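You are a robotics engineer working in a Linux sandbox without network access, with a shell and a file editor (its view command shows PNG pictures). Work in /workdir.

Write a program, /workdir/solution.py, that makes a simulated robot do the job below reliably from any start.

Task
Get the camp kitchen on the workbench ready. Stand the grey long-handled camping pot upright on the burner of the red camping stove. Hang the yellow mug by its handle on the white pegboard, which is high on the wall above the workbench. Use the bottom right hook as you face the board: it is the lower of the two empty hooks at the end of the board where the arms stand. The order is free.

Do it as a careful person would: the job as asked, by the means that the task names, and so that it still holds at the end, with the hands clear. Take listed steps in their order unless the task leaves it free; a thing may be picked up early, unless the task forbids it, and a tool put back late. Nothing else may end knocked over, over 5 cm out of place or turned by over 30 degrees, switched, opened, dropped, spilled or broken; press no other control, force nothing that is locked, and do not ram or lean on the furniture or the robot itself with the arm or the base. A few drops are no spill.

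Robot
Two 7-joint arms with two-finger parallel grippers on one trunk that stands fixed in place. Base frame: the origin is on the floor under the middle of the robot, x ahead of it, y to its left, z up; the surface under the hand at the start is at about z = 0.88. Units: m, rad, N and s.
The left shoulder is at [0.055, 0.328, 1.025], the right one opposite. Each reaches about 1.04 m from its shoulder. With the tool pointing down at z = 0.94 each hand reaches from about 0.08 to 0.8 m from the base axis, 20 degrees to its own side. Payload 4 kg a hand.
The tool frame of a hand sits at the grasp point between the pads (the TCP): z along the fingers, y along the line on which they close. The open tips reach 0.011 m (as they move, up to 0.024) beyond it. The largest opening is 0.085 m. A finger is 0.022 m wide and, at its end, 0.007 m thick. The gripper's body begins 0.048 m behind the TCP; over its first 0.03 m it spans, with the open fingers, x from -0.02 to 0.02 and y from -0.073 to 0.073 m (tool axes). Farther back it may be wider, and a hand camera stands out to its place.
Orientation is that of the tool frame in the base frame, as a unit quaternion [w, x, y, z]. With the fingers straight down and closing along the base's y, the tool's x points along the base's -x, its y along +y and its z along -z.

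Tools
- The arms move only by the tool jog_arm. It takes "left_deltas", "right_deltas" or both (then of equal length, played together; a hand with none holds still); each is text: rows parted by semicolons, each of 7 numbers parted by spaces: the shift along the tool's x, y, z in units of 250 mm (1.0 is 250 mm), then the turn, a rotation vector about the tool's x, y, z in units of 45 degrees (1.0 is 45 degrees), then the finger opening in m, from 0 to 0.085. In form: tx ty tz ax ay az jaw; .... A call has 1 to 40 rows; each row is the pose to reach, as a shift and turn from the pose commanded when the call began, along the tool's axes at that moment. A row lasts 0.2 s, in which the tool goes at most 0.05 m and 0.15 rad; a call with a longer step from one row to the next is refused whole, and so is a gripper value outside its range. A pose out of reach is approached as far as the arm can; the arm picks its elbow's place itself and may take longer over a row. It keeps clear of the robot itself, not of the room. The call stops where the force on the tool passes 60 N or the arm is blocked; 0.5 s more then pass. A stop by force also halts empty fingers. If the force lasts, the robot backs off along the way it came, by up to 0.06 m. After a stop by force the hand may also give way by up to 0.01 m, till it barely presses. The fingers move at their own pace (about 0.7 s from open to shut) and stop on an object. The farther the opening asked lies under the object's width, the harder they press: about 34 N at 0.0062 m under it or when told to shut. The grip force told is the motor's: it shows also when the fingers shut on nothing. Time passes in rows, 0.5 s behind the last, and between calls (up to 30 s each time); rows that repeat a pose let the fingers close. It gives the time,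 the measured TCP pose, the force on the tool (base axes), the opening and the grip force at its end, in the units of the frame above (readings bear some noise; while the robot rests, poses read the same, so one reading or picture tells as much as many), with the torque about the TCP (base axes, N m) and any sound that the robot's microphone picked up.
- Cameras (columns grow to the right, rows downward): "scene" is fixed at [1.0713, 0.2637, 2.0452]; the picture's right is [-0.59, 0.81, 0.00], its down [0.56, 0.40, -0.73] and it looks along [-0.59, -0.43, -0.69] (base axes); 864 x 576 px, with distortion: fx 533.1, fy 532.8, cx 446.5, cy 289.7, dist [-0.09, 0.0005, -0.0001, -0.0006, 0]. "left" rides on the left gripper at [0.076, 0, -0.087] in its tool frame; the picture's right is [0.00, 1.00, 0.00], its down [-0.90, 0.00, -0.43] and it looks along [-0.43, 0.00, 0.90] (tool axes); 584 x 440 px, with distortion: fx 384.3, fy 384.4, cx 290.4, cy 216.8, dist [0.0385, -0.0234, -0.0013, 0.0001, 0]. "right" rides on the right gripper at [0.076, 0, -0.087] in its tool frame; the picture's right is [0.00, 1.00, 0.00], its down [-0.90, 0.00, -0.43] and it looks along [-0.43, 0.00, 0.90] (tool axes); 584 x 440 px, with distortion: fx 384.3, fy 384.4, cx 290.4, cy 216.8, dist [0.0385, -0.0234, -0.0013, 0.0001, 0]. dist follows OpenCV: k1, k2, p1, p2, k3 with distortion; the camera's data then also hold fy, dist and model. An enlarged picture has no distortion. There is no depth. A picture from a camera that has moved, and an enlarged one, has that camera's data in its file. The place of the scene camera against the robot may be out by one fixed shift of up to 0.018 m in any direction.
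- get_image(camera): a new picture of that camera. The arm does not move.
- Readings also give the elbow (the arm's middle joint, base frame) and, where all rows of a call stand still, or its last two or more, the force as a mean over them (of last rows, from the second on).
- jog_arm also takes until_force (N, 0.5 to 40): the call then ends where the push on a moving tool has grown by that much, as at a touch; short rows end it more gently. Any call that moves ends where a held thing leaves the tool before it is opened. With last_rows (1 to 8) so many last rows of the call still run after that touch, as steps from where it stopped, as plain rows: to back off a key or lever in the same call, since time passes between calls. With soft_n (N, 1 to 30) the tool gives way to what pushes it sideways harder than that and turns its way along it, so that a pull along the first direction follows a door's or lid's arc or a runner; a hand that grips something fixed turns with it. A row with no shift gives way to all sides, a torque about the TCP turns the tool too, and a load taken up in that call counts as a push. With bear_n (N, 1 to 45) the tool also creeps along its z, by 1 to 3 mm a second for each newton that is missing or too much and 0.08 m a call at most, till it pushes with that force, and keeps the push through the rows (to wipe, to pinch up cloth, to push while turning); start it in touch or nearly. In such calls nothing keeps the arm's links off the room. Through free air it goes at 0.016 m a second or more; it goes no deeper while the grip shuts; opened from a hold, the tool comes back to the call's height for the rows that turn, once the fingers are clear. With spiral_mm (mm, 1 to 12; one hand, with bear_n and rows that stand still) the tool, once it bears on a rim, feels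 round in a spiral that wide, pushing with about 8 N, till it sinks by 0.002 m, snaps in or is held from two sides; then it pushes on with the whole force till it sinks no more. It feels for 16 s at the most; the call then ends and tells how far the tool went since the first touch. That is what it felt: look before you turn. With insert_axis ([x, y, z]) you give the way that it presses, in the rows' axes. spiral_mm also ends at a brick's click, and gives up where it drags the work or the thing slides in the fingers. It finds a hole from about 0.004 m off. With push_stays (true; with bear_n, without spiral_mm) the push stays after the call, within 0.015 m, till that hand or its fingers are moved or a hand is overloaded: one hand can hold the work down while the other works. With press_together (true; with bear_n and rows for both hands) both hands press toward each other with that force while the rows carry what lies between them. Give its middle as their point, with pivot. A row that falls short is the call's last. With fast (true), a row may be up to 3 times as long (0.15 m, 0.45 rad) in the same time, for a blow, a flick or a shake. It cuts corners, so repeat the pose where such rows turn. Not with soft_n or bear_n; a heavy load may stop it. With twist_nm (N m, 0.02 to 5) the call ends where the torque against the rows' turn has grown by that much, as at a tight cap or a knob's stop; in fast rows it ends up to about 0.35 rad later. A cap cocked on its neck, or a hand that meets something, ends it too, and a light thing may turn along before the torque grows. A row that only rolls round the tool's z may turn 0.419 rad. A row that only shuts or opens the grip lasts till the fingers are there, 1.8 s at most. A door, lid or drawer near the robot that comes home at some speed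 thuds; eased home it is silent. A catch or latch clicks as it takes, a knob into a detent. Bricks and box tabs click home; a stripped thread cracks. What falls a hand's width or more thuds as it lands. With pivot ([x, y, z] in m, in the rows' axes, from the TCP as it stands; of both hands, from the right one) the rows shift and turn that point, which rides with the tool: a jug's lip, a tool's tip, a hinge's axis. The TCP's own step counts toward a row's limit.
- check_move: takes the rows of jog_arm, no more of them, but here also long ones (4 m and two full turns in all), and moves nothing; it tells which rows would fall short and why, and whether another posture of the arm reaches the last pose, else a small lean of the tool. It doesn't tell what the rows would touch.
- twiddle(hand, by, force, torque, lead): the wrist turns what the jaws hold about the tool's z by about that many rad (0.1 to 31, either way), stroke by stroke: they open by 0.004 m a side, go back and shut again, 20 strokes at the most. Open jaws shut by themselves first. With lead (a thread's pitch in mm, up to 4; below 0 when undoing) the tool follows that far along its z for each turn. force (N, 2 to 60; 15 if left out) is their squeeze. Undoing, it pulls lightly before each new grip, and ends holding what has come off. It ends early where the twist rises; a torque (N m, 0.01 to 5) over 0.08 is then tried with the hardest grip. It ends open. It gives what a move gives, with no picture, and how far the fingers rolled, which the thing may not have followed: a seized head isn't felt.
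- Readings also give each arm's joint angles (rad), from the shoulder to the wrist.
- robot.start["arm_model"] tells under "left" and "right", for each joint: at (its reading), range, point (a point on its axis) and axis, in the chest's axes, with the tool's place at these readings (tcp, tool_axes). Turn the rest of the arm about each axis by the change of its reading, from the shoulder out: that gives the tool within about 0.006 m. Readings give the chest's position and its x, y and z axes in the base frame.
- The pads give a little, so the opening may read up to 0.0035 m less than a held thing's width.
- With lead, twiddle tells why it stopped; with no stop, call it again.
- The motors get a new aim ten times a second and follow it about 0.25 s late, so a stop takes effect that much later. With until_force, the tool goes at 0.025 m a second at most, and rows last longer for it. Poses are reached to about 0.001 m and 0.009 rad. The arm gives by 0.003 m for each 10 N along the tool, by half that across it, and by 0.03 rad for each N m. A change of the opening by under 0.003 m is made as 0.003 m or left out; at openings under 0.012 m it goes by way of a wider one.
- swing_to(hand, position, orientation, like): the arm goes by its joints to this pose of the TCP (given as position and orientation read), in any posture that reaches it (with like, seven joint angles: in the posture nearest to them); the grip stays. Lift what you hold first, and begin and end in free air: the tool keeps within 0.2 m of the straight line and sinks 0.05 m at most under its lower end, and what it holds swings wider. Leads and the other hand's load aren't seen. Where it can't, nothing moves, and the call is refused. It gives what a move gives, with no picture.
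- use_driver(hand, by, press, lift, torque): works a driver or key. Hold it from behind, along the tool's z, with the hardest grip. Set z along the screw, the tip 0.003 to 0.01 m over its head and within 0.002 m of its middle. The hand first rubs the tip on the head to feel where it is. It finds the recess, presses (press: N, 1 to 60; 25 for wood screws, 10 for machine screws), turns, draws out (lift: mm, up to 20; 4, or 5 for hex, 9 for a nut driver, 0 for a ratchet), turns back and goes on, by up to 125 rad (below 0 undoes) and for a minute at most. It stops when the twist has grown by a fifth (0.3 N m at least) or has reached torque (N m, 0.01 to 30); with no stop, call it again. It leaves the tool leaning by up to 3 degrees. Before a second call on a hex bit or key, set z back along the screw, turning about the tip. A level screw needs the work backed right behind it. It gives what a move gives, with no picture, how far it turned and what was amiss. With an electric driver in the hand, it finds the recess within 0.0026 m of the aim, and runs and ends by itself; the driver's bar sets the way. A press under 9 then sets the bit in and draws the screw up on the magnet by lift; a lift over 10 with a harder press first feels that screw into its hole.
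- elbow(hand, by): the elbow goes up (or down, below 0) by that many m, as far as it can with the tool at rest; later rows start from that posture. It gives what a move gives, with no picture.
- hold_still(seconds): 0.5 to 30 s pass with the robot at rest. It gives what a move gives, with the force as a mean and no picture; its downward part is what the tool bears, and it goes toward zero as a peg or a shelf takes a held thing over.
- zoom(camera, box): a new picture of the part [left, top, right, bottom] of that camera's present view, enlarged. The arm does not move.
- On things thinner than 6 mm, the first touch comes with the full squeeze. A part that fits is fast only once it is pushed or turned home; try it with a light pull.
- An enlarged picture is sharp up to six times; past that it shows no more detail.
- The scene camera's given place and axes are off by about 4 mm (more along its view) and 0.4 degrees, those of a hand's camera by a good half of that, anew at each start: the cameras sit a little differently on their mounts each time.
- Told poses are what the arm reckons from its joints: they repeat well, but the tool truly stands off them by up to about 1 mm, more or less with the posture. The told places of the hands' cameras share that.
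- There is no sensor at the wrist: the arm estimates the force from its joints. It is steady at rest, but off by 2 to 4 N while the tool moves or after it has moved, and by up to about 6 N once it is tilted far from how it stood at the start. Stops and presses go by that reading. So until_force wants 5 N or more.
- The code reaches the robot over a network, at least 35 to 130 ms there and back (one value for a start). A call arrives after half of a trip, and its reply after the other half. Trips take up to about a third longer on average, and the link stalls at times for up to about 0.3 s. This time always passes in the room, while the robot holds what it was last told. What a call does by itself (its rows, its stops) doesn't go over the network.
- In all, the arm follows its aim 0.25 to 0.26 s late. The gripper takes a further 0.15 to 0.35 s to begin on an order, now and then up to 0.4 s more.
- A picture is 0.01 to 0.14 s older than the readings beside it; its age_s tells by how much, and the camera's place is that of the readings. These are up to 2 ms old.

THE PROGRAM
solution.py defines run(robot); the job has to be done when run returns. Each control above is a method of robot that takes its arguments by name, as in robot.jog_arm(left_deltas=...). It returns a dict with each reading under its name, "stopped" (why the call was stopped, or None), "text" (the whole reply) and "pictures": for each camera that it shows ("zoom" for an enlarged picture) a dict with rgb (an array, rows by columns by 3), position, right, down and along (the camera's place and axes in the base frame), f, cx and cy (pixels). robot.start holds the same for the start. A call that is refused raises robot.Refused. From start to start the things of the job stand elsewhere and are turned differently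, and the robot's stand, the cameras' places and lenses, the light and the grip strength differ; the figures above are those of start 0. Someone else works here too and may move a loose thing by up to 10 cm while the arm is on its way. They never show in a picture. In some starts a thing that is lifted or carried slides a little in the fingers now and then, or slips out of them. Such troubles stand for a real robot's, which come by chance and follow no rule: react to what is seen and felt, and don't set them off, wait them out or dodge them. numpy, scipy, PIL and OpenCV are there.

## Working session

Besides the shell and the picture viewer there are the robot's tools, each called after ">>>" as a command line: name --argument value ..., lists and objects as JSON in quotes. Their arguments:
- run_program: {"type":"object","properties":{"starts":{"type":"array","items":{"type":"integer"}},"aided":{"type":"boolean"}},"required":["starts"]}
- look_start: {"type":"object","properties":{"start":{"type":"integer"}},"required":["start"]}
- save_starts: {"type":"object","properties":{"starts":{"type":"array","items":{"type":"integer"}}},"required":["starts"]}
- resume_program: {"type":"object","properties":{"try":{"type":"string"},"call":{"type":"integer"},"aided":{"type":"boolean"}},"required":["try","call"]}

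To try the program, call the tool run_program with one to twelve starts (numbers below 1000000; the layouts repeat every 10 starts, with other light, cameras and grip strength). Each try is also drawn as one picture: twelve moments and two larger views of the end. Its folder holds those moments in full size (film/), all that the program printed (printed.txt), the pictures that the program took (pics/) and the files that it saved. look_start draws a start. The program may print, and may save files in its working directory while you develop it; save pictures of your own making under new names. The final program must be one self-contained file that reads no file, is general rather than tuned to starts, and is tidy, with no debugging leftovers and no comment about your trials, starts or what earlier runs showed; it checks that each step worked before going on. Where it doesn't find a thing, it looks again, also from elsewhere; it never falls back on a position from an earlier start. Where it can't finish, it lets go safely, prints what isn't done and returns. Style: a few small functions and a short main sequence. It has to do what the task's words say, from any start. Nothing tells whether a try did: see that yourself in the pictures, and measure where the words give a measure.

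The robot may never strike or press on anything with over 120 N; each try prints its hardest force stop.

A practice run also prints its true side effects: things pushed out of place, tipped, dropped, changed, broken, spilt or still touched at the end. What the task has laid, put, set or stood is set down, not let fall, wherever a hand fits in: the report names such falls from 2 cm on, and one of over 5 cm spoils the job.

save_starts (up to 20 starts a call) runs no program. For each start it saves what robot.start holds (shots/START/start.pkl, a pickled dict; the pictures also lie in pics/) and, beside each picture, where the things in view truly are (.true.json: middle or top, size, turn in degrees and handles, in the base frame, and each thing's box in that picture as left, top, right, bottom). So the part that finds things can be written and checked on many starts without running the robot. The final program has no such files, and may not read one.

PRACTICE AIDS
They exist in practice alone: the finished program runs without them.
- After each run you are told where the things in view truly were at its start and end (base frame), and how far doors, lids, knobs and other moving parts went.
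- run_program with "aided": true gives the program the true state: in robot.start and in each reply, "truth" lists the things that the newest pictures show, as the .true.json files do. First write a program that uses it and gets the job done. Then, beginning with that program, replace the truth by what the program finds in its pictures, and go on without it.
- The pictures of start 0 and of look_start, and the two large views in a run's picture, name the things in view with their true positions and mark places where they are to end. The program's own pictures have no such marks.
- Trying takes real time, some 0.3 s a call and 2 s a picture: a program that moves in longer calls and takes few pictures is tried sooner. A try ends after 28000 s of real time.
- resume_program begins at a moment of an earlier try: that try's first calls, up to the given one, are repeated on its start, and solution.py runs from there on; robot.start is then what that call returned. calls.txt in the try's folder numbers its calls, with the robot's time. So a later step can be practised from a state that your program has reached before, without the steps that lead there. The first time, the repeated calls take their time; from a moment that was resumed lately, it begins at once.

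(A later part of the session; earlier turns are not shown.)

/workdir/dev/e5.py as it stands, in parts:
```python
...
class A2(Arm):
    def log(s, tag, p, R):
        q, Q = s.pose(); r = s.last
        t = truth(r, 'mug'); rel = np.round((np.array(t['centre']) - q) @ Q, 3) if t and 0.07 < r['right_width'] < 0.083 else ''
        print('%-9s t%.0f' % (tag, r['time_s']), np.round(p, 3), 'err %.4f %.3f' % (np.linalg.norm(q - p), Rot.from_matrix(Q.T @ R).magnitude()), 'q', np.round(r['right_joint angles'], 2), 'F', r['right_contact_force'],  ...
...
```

```bash
cd /workdir; cat > dev/slips.py <<'E'
import re,sys
for s in sys.argv[1:]:
    L=open(s+'/printed.txt').read().split('\n')
    print('==',s)
    prev=None
    for i,l in enumerate(L):
        m=re.match(r'(\S+)\s+t(\d+) (\[.*?\]) err.* w (\S+)\s+(?:pot (\[.*?\]) y(\S+) t(\S+))?\s*(?:mug (\[.*?\]) y(\S+) t(\S+))?(.*)',l)
        if m:
            w=float(m.group(4))
            if w<0.01 or 0.05<w<0.083 or 'STOP' in l:
                obj = ('pot',m.group(5),m.group(6),m.group(7)) if w<0.01 and i<32 else ('mug',m.group(8),m.group(9),m.group(10))
                print(m.group(1),'t'+m.group(2),re.sub(r'\s+',' ',m.group(3)),'w',w,*obj,re.sub(r'\s+',' ',m.group(11))[:70])
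        elif re.match('MOVED|SLIP|FAIL',l): print(l[:100])
E
python3 dev/slips.py runs/009_start22 runs/009_start27 runs/009_start37 runs/009_start33 | cut -c1-150; ls runs/009_start22; grep -h -B2 MOVED runs/009_start2[48]/printed.txt | grep snap
```

```text
== runs/009_start22
go t25 [ 0.412 -0.132 0.946] w 0.0031 pot [0.428, -0.165, 0.924] 110.0 0  
lift t27 [ 0.412 -0.132 0.961] w 0.0029 pot [0.429, -0.163, 0.934] 110.0 4  
lift t29 [ 0.412 -0.132 1.086] w 0.0029 pot [0.428, -0.163, 1.062] 110.0 3  
carry t32 [ 0.508 -0.392 1.084] w 0.0029 pot [0.543, -0.406, 1.055] 150.0 4  
go t33 [ 0.509 -0.4 1.073] w 0.0029 pot [0.542, -0.411, 1.045] 150.0 7  
go t35 [ 0.509 -0.4 1.043] w 0.0029 pot [0.543, -0.412, 1.036] 150.0 6  STOP stopped in row 7 (right hand): the force on the tool changed by 
go t84 [ 0.78 -0.17 0.963] w 0.0796 mug [0.78, -0.188, 0.936] -90.0 0  [-0.003 0.014 0.029] 
lift t85 [ 0.78 -0.17 0.983] w 0.0796 mug [0.78, -0.188, 0.956] -90.0 0  [-0.003 0.015 0.03 ] 
go t87 [ 0.73 -0.17 1.123] w 0.0796 mug [0.73, -0.189, 1.096] -90.0 0  [-0.003 0.015 0.03 ] 
carry t90 [ 0.569 -0.189 1.119] w 0.0796 mug [0.576, -0.206, 1.091] -68.0 0  [-0.004 0.014 0.03 ] 
carry t93 [ 0.409 -0.208 1.115] w 0.0793 mug [0.42, -0.222, 1.084] -46.0 2  [-0.006 0.015 0.032] 
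go t95 [ 0.409 -0.208 0.967] w 0.0796 mug [0.422, -0.222, 0.932] -46.0 1  [-0.008 0.014 0.036] 
go t97 [ 0.409 -0.208 0.943] w 0.0796 mug [0.422, -0.223, 0.928] -46.0 1  [-0.009 0.015 0.037] STOP stopped in row 5 (right hand): the force on
go t113 [ 0.407 -0.209 0.955] w 0.0796 mug [0.42, -0.223, 0.928] -46.0 0  [0.017 0.014 0.024] 
lift t114 [ 0.407 -0.209 0.975] w 0.0796 mug [0.42, -0.223, 0.947] -46.0 0  [0.018 0.013 0.025] 
go t116 [ 0.407 -0.209 1.095] w 0.0595 mug [0.411, -0.269, 0.927] -55.0 43  STOP stopped in row 4 (right hand): the held thing left the tool; the
way t118 [ 0.479 -0.269 1.248] w 0.0 mug [0.405, -0.277, 0.924] -43.0 55  
way t121 [ 0.55 -0.33 1.4 ] w 0.0 mug [0.405, -0.277, 0.924] -43.0 55  
swing t124 [ 0.607 -0.498 1.538] w 0.0 mug [0.405, -0.277, 0.924] -43.0 55  
go t126 [ 0.607 -0.528 1.534] w 0.0 mug [0.405, -0.277, 0.924] -43.0 55  
go t128 [ 0.607 -0.551 1.525] w 0.0 mug [0.405, -0.277, 0.924] -43.0 55  
go t129 [ 0.607 -0.57 1.507] w 0.0 mug [0.405, -0.277, 0.924] -43.0 55  
go t132 [ 0.607 -0.616 1.497] w 0.0 mug [0.405, -0.277, 0.924] -43.0 55  
go t137 [ 0.607 -0.616 1.478] w 0.0 mug [0.405, -0.277, 0.924] -43.0 55  
== runs/009_start27
go t24 [ 0.462 -0.132 0.946] w 0.0028 pot [0.478, -0.165, 0.924] 110.0 1  
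lift t26 [ 0.462 -0.132 0.961] w 0.0028 pot [0.479, -0.163, 0.937] 110.0 3  
lift t27 [ 0.462 -0.132 1.086] w 0.0 pot [0.476, -0.156, 0.923] 114.0 0  STOP stopped in row 5 (right hand): the held thing left the tool; the
SLIPPED
go t36 [ 0.461 -0.119 0.946] w 0.0028 pot [0.48, -0.151, 0.924] 114.0 1  
lift t37 [ 0.461 -0.119 0.961] w 0.0028 pot [0.48, -0.148, 0.935] 114.0 4  
lift t39 [ 0.461 -0.119 1.086] w 0.0028 pot [0.481, -0.149, 1.064] 114.0 3  
carry t41 [ 0.558 -0.392 1.084] w 0.0028 pot [0.592, -0.405, 1.057] 150.0 3  
go t42 [ 0.558 -0.4 1.07 ] w 0.0028 mug [0.83, -0.189, 0.936] -90.0 0  
go t45 [ 0.558 -0.4 1.04 ] w 0.0028 mug [0.83, -0.189, 0.936] -90.0 0  STOP stopped in row 10 (right hand): the force on the tool changed by
go t89 [ 0.83 -0.17 0.963] w 0.0797 mug [0.831, -0.187, 0.936] -90.0 0  [-0.008 0.014 0.029] 
lift t90 [ 0.83 -0.17 0.983] w 0.0797 mug [0.83, -0.189, 0.954] -90.0 0  [-0.009 0.014 0.03 ] 
go t92 [ 0.78 -0.17 1.123] w 0.0797 mug [0.781, -0.188, 1.095] -90.0 0  [-0.008 0.015 0.03 ] 
carry t96 [ 0.621 -0.183 1.119] w 0.0797 mug [0.629, -0.2, 1.091] -68.0 0  [-0.008 0.014 0.03 ] 
carry t98 [ 0.462 -0.198 1.115] w 0.0797 mug [0.476, -0.211, 1.087] -45.0 1  [-0.008 0.014 0.03 ] 
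go t100 [ 0.462 -0.198 0.967] w 0.0797 mug [0.476, -0.211, 0.938] -45.0 0  [-0.009 0.014 0.03 ] 
go t103 [ 0.462 -0.198 0.943] w 0.0797 mug [0.477, -0.21, 0.928] -45.0 0  [-0.009 0.015 0.03 ] STOP stopped in row 8 (right hand): the force on
go t120 [ 0.462 -0.196 0.955] w 0.0797 mug [0.476, -0.21, 0.928] -45.0 0  [0.017 0.014 0.025] 
lift t121 [ 0.462 -0.196 0.975] w 0.0797 mug [0.475, -0.211, 0.948] -45.0 0  [0.017 0.014 0.026] 
go t122 [ 0.462 -0.196 1.095] w 0.0797 mug [0.476, -0.209, 1.061] -44.0 1  [0.024 0.015 0.027] 
way t125 [ 0.506 -0.263 1.248] w 0.0797 mug [0.541, -0.277, 1.235] -47.0 45  [0.024 0.015 0.028] 
way t128 [ 0.55 -0.33 1.4 ] w 0.0797 mug [0.584, -0.339, 1.417] -89.0 90  [0.024 0.015 0.027] 
swing t130 [ 0.657 -0.498 1.538] w 0.0797 mug [0.691, -0.507, 1.555] -89.0 90  [0.023 0.016 0.027] 
go t132 [ 0.657 -0.528 1.534] w 0.0797 mug [0.691, -0.538, 1.55] -89.0 90  [0.024 0.015 0.028] 
go t134 [ 0.657 -0.551 1.525] w 0.0797 mug [0.692, -0.56, 1.541] -89.0 90  [0.024 0.015 0.027] 
go t136 [ 0.657 -0.57 1.507] w 0.0797 mug [0.692, -0.578, 1.524] -89.0 90  [0.024 0.015 0.028] 
go t138 [ 0.657 -0.616 1.497] w 0.0797 mug [0.692, -0.616, 1.517] 68.0 89  [0.024 0.015 0.028] 
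go t141 [ 0.657 -0.616 1.478] w 0.0797 mug [0.69, -0.617, 1.51] 86.0 90  [0.024 0.015 0.028] STOP stopped in row 11 (right hand): the force on
== runs/009_start37
go t24 [ 0.462 -0.132 0.946] w 0.0032 pot [0.478, -0.165, 0.924] 109.0 0  
lift t25 [ 0.462 -0.132 0.961] w 0.0029 pot [0.478, -0.164, 0.934] 110.0 4  
lift t27 [ 0.462 -0.132 1.086] w 0.0 pot [0.499, -0.154, 0.923] 102.0 0  STOP stopped in row 6 (right hand): the held thing left the tool; the
SLIPPED
go t36 [ 0.492 -0.115 0.946] w 0.0029 pot [0.504, -0.15, 0.924] 102.0 1  
lift t37 [ 0.492 -0.115 0.961] w 0.0029 pot [0.505, -0.149, 0.936] 102.0 3  
lift t39 [ 0.492 -0.115 1.086] w 0.0029 pot [0.506, -0.148, 1.064] 102.0 3  
carry t42 [ 0.558 -0.392 1.084] w 0.0029 pot [0.591, -0.405, 1.052] 150.0 4  
go t42 [ 0.558 -0.4 1.076] w 0.0029 mug [0.83, -0.189, 0.936] -90.0 0  
go t45 [ 0.558 -0.4 1.046] w 0.0029 mug [0.83, -0.189, 0.936] -90.0 0  STOP stopped in row 9 (right hand): the force on the tool changed by 
go t90 [ 0.83 -0.17 0.963] w 0.0796 mug [0.831, -0.188, 0.936] -90.0 0  [-0.009 0.014 0.03 ] 
lift t91 [ 0.83 -0.17 0.983] w 0.0796 mug [0.83, -0.189, 0.952] -90.0 0  [-0.009 0.015 0.03 ] 
go t93 [ 0.78 -0.17 1.123] w 0.0796 mug [0.78, -0.189, 1.095] -90.0 0  [-0.009 0.015 0.03 ] 
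carry t98 [ 0.482 -0.185 1.115] w 0.0792 mug [0.494, -0.198, 1.083] -46.0 2  [-0.012 0.014 0.032] 
go t100 [ 0.482 -0.185 0.967] w 0.0792 mug [0.493, -0.2, 0.936] -46.0 2  [-0.012 0.015 0.031] 
go t102 [ 0.482 -0.185 0.943] w 0.0792 mug [0.494, -0.199, 0.929] -46.0 2  [-0.012 0.014 0.031] STOP stopped in row 7 (right hand): the force on
go t119 [ 0.478 -0.185 0.955] w 0.0796 mug [0.491, -0.199, 0.928] -46.0 0  [0.017 0.013 0.024] 
lift t120 [ 0.478 -0.185 0.975] w 0.0792 mug [0.491, -0.198, 0.947] -45.0 0  [0.019 0.014 0.024] 
go t122 [ 0.478 -0.185 1.095] w 0.0792 mug [0.491, -0.196, 1.063] -45.0 1  [0.022 0.014 0.025] 
way t124 [ 0.514 -0.257 1.247] w 0.0792 mug [0.546, -0.269, 1.236] -47.0 45  [0.021 0.014 0.025] 
way t127 [ 0.55 -0.33 1.4 ] w 0.0792 mug [0.581, -0.338, 1.415] -88.0 90  [0.022 0.014 0.025] 
swing t130 [ 0.657 -0.498 1.538] w 0.0792 mug [0.687, -0.505, 1.553] -86.0 89  [0.022 0.014 0.022] 
go t131 [ 0.657 -0.528 1.534] w 0.0792 mug [0.687, -0.534, 1.548] -86.0 89  [0.022 0.014 0.022] 
go t133 [ 0.657 -0.551 1.525] w 0.0792 mug [0.688, -0.557, 1.54] -86.0 89  [0.022 0.014 0.023] 
go t135 [ 0.657 -0.57 1.507] w 0.0792 mug [0.687, -0.575, 1.521] -86.0 89  [0.022 0.013 0.022] 
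go t137 [ 0.657 -0.616 1.497] w 0.0792 mug [0.687, -0.614, 1.514] 42.0 88  [0.021 0.014 0.023] 
go t139 [ 0.657 -0.616 1.478] w 0.0792 mug [0.686, -0.614, 1.509] 39.0 88  [0.021 0.014 0.022] STOP stopped in row 7 (right hand): the force on 
== runs/009_start33
go t24 [ 0.462 -0.082 0.946] w 0.0027 pot [0.478, -0.114, 0.924] 110.0 1  
lift t25 [ 0.462 -0.082 0.961] w 0.0027 pot [0.479, -0.113, 0.934] 110.0 4  
lift t27 [ 0.462 -0.082 1.086] w 0.0027 pot [0.479, -0.115, 1.063] 110.0 3  
carry t29 [ 0.558 -0.342 1.084] w 0.0027 pot [0.592, -0.356, 1.054] 150.0 3  
go t30 [ 0.558 -0.349 1.075] w 0.0027 pot [0.591, -0.362, 1.045] 150.0 7  
go t32 [ 0.558 -0.349 1.045] w 0.0027 pot [0.592, -0.363, 1.036] 150.0 5  STOP stopped in row 8 (right hand): the force on the tool changed by 
go t77 [ 0.83 -0.12 0.963] w 0.0794 mug [0.83, -0.139, 0.936] -90.0 0  [-0.012 0.015 0.027] 
lift t79 [ 0.83 -0.12 0.983] w 0.0794 mug [0.831, -0.138, 0.956] -90.0 0  [-0.012 0.014 0.027] 
go t81 [ 0.78 -0.12 1.123] w 0.0794 mug [0.78, -0.139, 1.096] -90.0 0  [-0.012 0.015 0.027] 
carry t84 [ 0.619 -0.139 1.119] w 0.0604 mug [0.784, -0.065, 0.927] -69.0 89  STOP stopped (right hand): the held thing left the tool; the commande
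carry t88 [ 0.459 -0.158 1.115] w 0.0 mug [0.785, -0.072, 0.919] -79.0 89  
go t90 [ 0.459 -0.158 0.967] w 0.0 mug [0.785, -0.072, 0.919] -79.0 89  
go t93 [ 0.459 -0.158 0.943] w 0.0 mug [0.785, -0.072, 0.919] -79.0 89  
FAILED mug tilted: {'name': 'mug', 'centre': [0.785, -0.072, 0.919], 'size': [0.119, 0.08, 0.095], '
00_scene.pkl
01_home.pkl
02_burner.pkl
03_pot_hi.pkl
04_pot_pre.pkl
05_pot_at.pkl
06_pot_shut.pkl
07_pot_lift.pkl
08_pot_over.pkl
09_pot_low.pkl
10_pot_touch.pkl
11_pot_done.pkl
12_survey0.pkl
13_survey1.pkl
14_survey2.pkl
15_fine42.pkl
16_finez42.pkl
17_fine8.pkl
18_finez8.pkl
19_mug_far.pkl
20_mug_hi.pkl
21_mug_pre.pkl
22_mug_at.pkl
23_mug_lift.pkl
24_mug_up.pkl
25_mug_carried.pkl
26_mug_over.pkl
27_mug_put.pkl
28_mug_top.pkl
29_mug2_hi.pkl
30_mug2_pre.pkl
31_mug2_at.pkl
32_mug2_lift.pkl
33_way.pkl
34_pre_hook.pkl
35_in.pkl
36_hung.pkl
37_end.pkl
calls.txt
film
film.png
pics
printed.txt
solution.py
   snap 21 mug_pre  pot [0.543, -0.362, 1.026] y150.0 t0 mug [0.754, -0.154, 0.936] y-89.0 t0
   snap 21 mug_pre  pot [0.541, -0.361, 1.026] y150.0 t0 mug [0.757, -0.159, 0.936] y-92.0 t0
```

```bash
cd /workdir; python3 -c "import mujoco" 2>&1 | tail -1; cat > dev/show.py <<'E'
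import sys,pickle,cv2,numpy as np
out,cols,w=sys.argv[1],int(sys.argv[2]),int(sys.argv[3])
ims=[]
for f in sys.argv[4:]:
    im=pickle.load(open(f,'rb'))['rgb'][...,::-1].copy() if f.endswith('pkl') else cv2.imread(f)
    h=int(w*0.75); s=min(w/im.shape[1],h/im.shape[0]); im=cv2.resize(im,None,fx=s,fy=s,interpolation=cv2.INTER_AREA)
    c=np.zeros((h,w,3),np.uint8); c[:im.shape[0],:im.shape[1]]=im[:h,:w]
    cv2.putText(c,'/'.join(f.split('/')[-2:])[-32:-4],(3,13),0,0.45,(255,0,255),1); ims.append(c)
while len(ims)%cols: ims.append(np.zeros_like(ims[0]))
cv2.imwrite(out,np.vstack([np.hstack(ims[i:i+cols]) for i in range(0,len(ims),cols)]))
E
ls runs/009_start23/*fail* runs/009_start33/*fail*; python3 dev/show.py /tmp/a.png 3 560 runs/009_start23/*fail*.pkl runs/009_start23/19*.pkl runs/009_start33/*fail_scene.pkl runs/009_start37/03*.pkl runs/009_start37/08*.pkl;  python3 - <<'E'
import pickle,glob
for s in (23,33,37):
    prev={}
    for f in sorted(glob.glob('/workdir/runs/009_start%d/*.pkl'%s)):
        for t in pickle.load(open(f,'rb'))['truth'] or []:
            if 'can' in t['name'] and 'crush' not in t['name']:
                k=(tuple(t['centre']),t['tilt'])
                if k not in prev: prev[k]=1; print(s,f.split('/')[-1],t['name'],k)
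E
```

```text
runs/009_start23/28_fail_scene.pkl
runs/009_start23/29_fail.pkl
runs/009_start33/28_fail_scene.pkl
runs/009_start33/29_fail.pkl
23 00_scene.pkl butane canister ((0.403, -0.41, 0.922), 3)Traceback (most recent call last):
  File "<stdin>", line 7, in <module>
KeyError: 'tilt'
```

View /tmp/a.png

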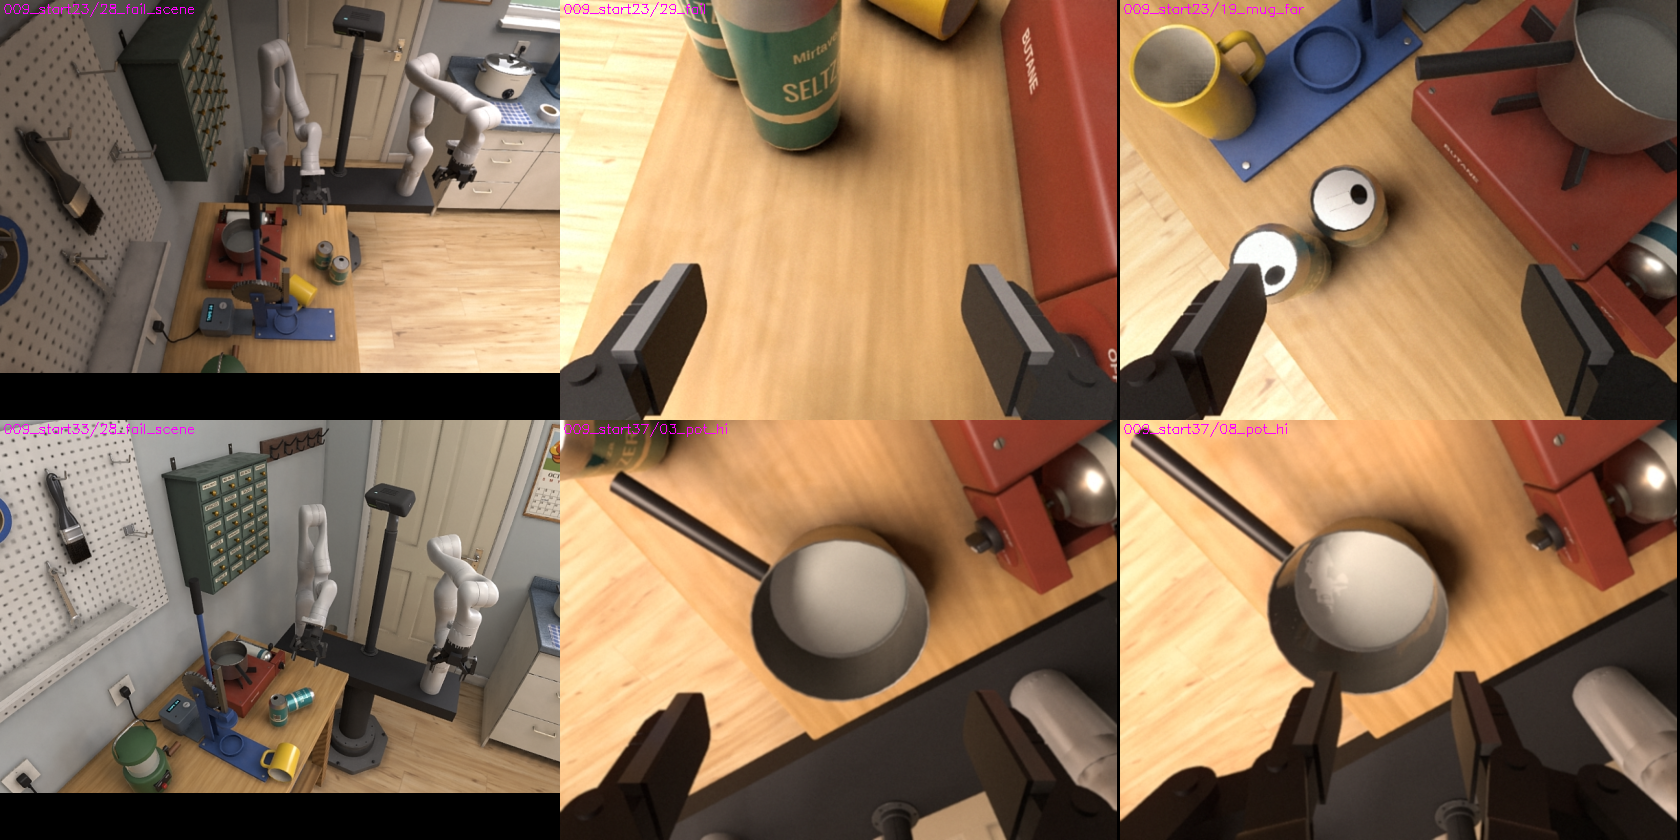

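```bash
cd /workdir; r=runs/009_start21; python3 dev/show.py /tmp/a.png 4 480 $r/01* $r/02* $r/04* $r/08* $r/12* $r/13* $r/16* $r/18* $r/20* $r/21* $r/23* $r/29* $r/30* $r/33* $r/34* $r/36*; ls $r/pics | head -3; python3 -c "
import pickle
p=pickle.load(open('$r/20_mug_hi.pkl','rb'))
print({k:v for k,v in p.items() if k not in('rgb','truth')})
for t in p['truth']: print(t)
"
```

```text
000_left.json
000_left.png
000_right.json
{'position': array([ 0.7187, -0.0692,  1.2084]), 'right': array([-0.6405, -0.7679, -0.0014]), 'down': array([-0.7572,  0.6319, -0.1656]), 'along': array([ 0.1281, -0.1049, -0.9862]), 'f': 384.3, 'cx': 290.4, 'cy': 216.8, 'fy': 384.4, 'dist': array([ 0.0385, -0.0234, -0.0013,  0.0001,  0.    ]), 'model': 'radial', 'age_s': 0.064, 'tool': (array([ 0.7093, -0.0604,  1.0941]), array([[ 0.62884183, -0.64031649,  0.44108133],
       [-0.52493637, -0.76811058, -0.36667143],
       [ 0.573585  , -0.0009613 , -0.81914548]])), 'width': 0.0851}
{'name': 'camping pot', 'centre': [0.544, -0.362, 1.026], 'size': [0.14, 0.247, 0.086], 'yaw': 150.0, 'tilt': 0, 'foot_top_z': [0.983, 1.069]}
{'name': 'butane table stove trivet', 'top': [0.515, -0.41, 0.983], 'size': [0.18, 0.18], 'yaw': 180.0}
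{'name': 'mug', 'centre': [0.78, -0.139, 0.936], 'size': [0.119, 0.08, 0.095], 'yaw': -90.0, 'tilt': 0, 'foot_top_z': [0.888, 0.983], 'handles': [[0.78, -0.191, 0.942]]}
{'name': 'bottom right pegboard hook', 'top': [0.632, -0.571, 1.553], 'size': [0.006, 0.042], 'yaw': 180.0}
{'name': 'can crusher ram', 'centre': [0.75, -0.25, 1.108], 'moves': 'slides', 'axis': [0.0, 0.0, 1.0], 'now': 0.115, 'shut_open': [0.0, 0.115]}
{'name': 'empty seltzer can', 'centre': [0.58, -0.08, 0.941], 'size': [0.066, 0.066, 0.122], 'yaw': -90.0, 'tilt': 0, 'foot_top_z': [0.88, 1.002]}
{'name': 'empty seltzer can', 'centre': [0.58, -0.16, 0.941], 'size': [0.066, 0.066, 0.122], 'yaw': -20.0, 'tilt': 0, 'foot_top_z': [0.88, 1.002]}
{'name': 'can crusher lever', 'centre': [0.731, -0.329, 1.231], 'handles': [[0.705, -0.322, 1.453]], 'moves': 'turns', 'axis': [1.0, 0.0, 0.0], 'pivot': [0.75, -0.333, 1.13], 'now': 88.0, 'shut_open': [0.0, 88.0]}
{'name': 'label printer print button', 'centre': [0.725, -0.46, 0.958], 'handles': [[0.725, -0.46, 0.96]], 'moves': 'slides', 'axis': [0.0, 0.0, -1.0], 'now': -0.0, 'shut_open': [0.0, 0.002]}
{'name': 'butane table stove', 'centre': [0.47, -0.41, 0.931], 'size': [0.33, 0.26, 0.103], 'yaw': 180.0, 'tilt': 0, 'foot_top_z': [0.88, 0.983]}
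{'name': 'butane table stove knob', 'centre': [0.355, -0.271, 0.918], 'handles': [[0.355, -0.265, 0.918]], 'moves': 'turns', 'axis': [0.0, -1.0, 0.0], 'pivot': [0.355, -0.28, 0.918], 'now': 0.0, 'shut_open': [0.0, 180.0]}
```

View /tmp/a.png

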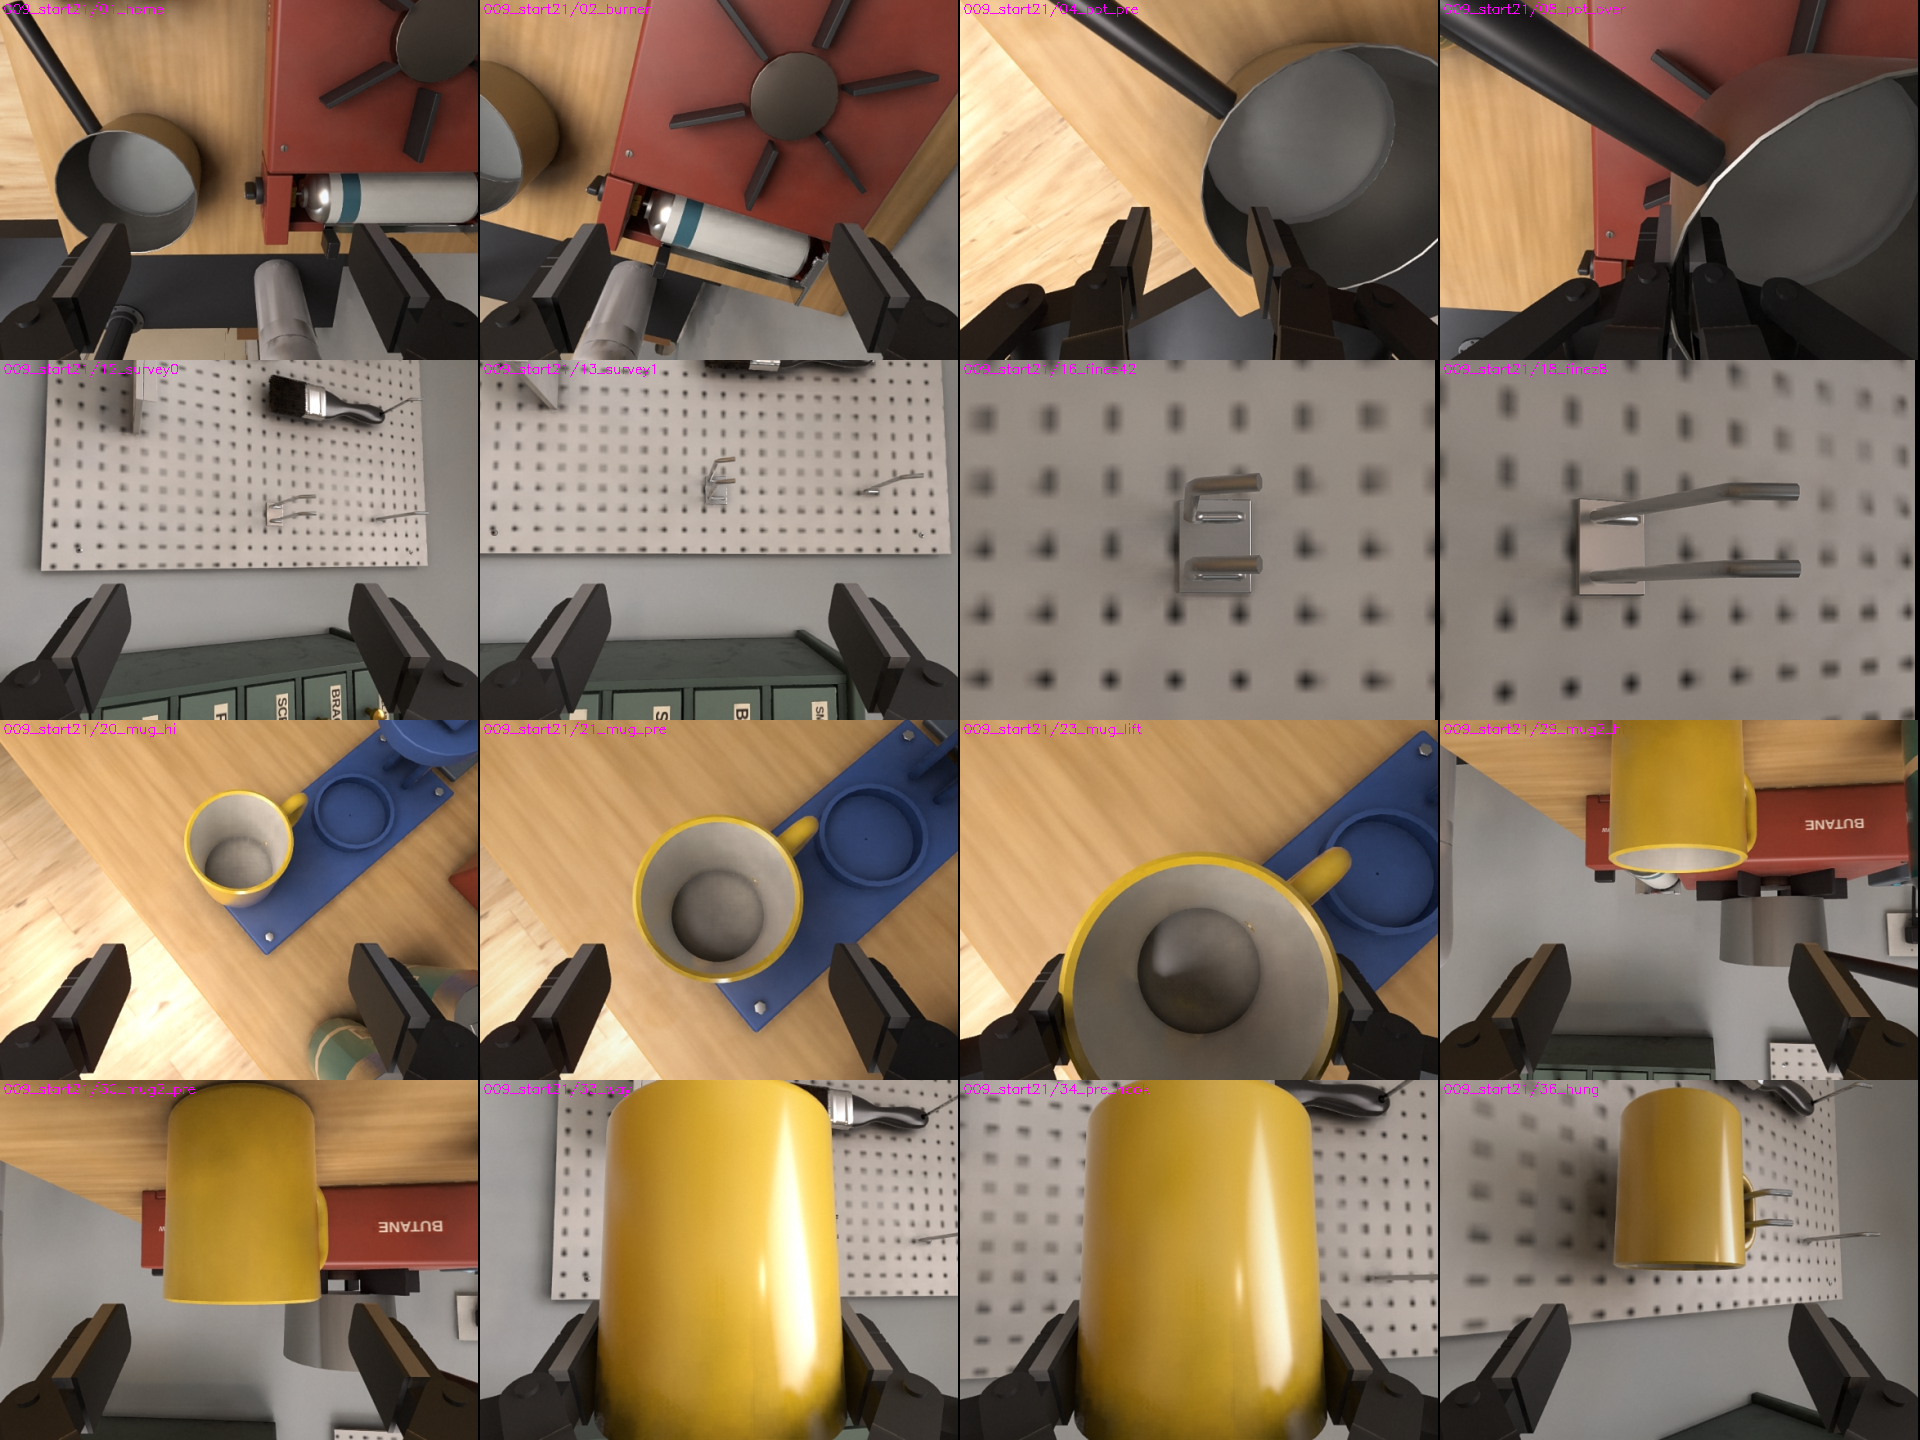

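```bash
cd /workdir; cat > dev/data.py <<'E'
import pickle,glob,json,numpy as np
from scipy.spatial.transform import Rotation as Rot
def load(f): return pickle.load(open(f,'rb'))
def T(pic,name):
    for t in pic.get('truth') or []:
        if t['name']==name: return t
def upright(t):
    yaw,d=(t['yaw'],0.0195) if t['name']=='mug' else ((t['yaw']-90+180)%360-180,0.0535)
    a=np.radians(yaw); o=np.array(t['centre'])-d*np.array([np.cos(a),np.sin(a),0]); o[2]=t['foot_top_z'][0]
    return o,yaw
def files(pat): return sorted(glob.glob('/workdir/runs/009_*/*'+pat+'.pkl'))
def scenes():
    for s in range(20):
        st=load('/workdir/shots/%d/start.pkl'%s); p=dict(st['pictures']['scene'])
        j=glob.glob('/workdir/shots/%d/pics/*scene*.true.json'%s)[0]; t=json.load(open(j))
        p['truth']=t if isinstance(t,list) else t.get('things',t); yield 's%d'%s,p
    for f in files('00_scene'): yield f.split('/')[-2][4:],load(f)
E
cat > dev/c1.py <<'E'
import sys; sys.path.insert(0,'dev')
from data import *; import cv2
ims=[]
def feat(rgb):
    L=np.log(cv2.GaussianBlur(rgb.astype(np.float32),(0,0),0.7)+12)
    return L[...,1]-L[...,2], L[...,0]-L[...,1]
rows=[]
for pat in ['_mug_far','_mug_pre','_mug2_hi','_way','_pot_hi','_burner']:
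    row=[]
    for f in files(pat)[::2][:6]:
        p=load(f); gb,rg=feat(p['rgb'])
        h=np.histogram2d(gb.ravel(),rg.ravel(),bins=150,range=[[-.5,2.],[-.5,1.5]])[0]
        im=cv2.applyColorMap(np.uint8(np.clip(np.log1p(h)*30,0,255)),cv2.COLORMAP_INFERNO)[::-1]
        im=cv2.resize(im,(300,300),interpolation=0)
        for v in (0,.5,1,1.5):
            y=int(300-(v+.5)/2.5*300); cv2.line(im,(0,y),(300,y),(90,90,90)); x=int((v+.5)/2*300); cv2.line(im,(x,0),(x,300),(90,90,90))
        cv2.putText(im,f[-22:-4],(3,12),0,.4,(255,255,255)); row.append(im)
    rows.append(np.hstack(row))
cv2.imwrite('/tmp/a.png',np.vstack(rows))
print(next(scenes())[1]['truth'][0])
E
python3 dev/c1.py
```

```text
Traceback (most recent call last):
  File "/workdir/dev/c1.py", line 19, in <module>
    cv2.imwrite('/tmp/a.png',np.vstack(rows))
                             ~~~~~~~~~^^^^^^
ValueError: all the input array dimensions except for the concatenation axis must match exactly, but along dimension 1, the array at index 0 has size 1800 and the array at index 2 has size 1500
```

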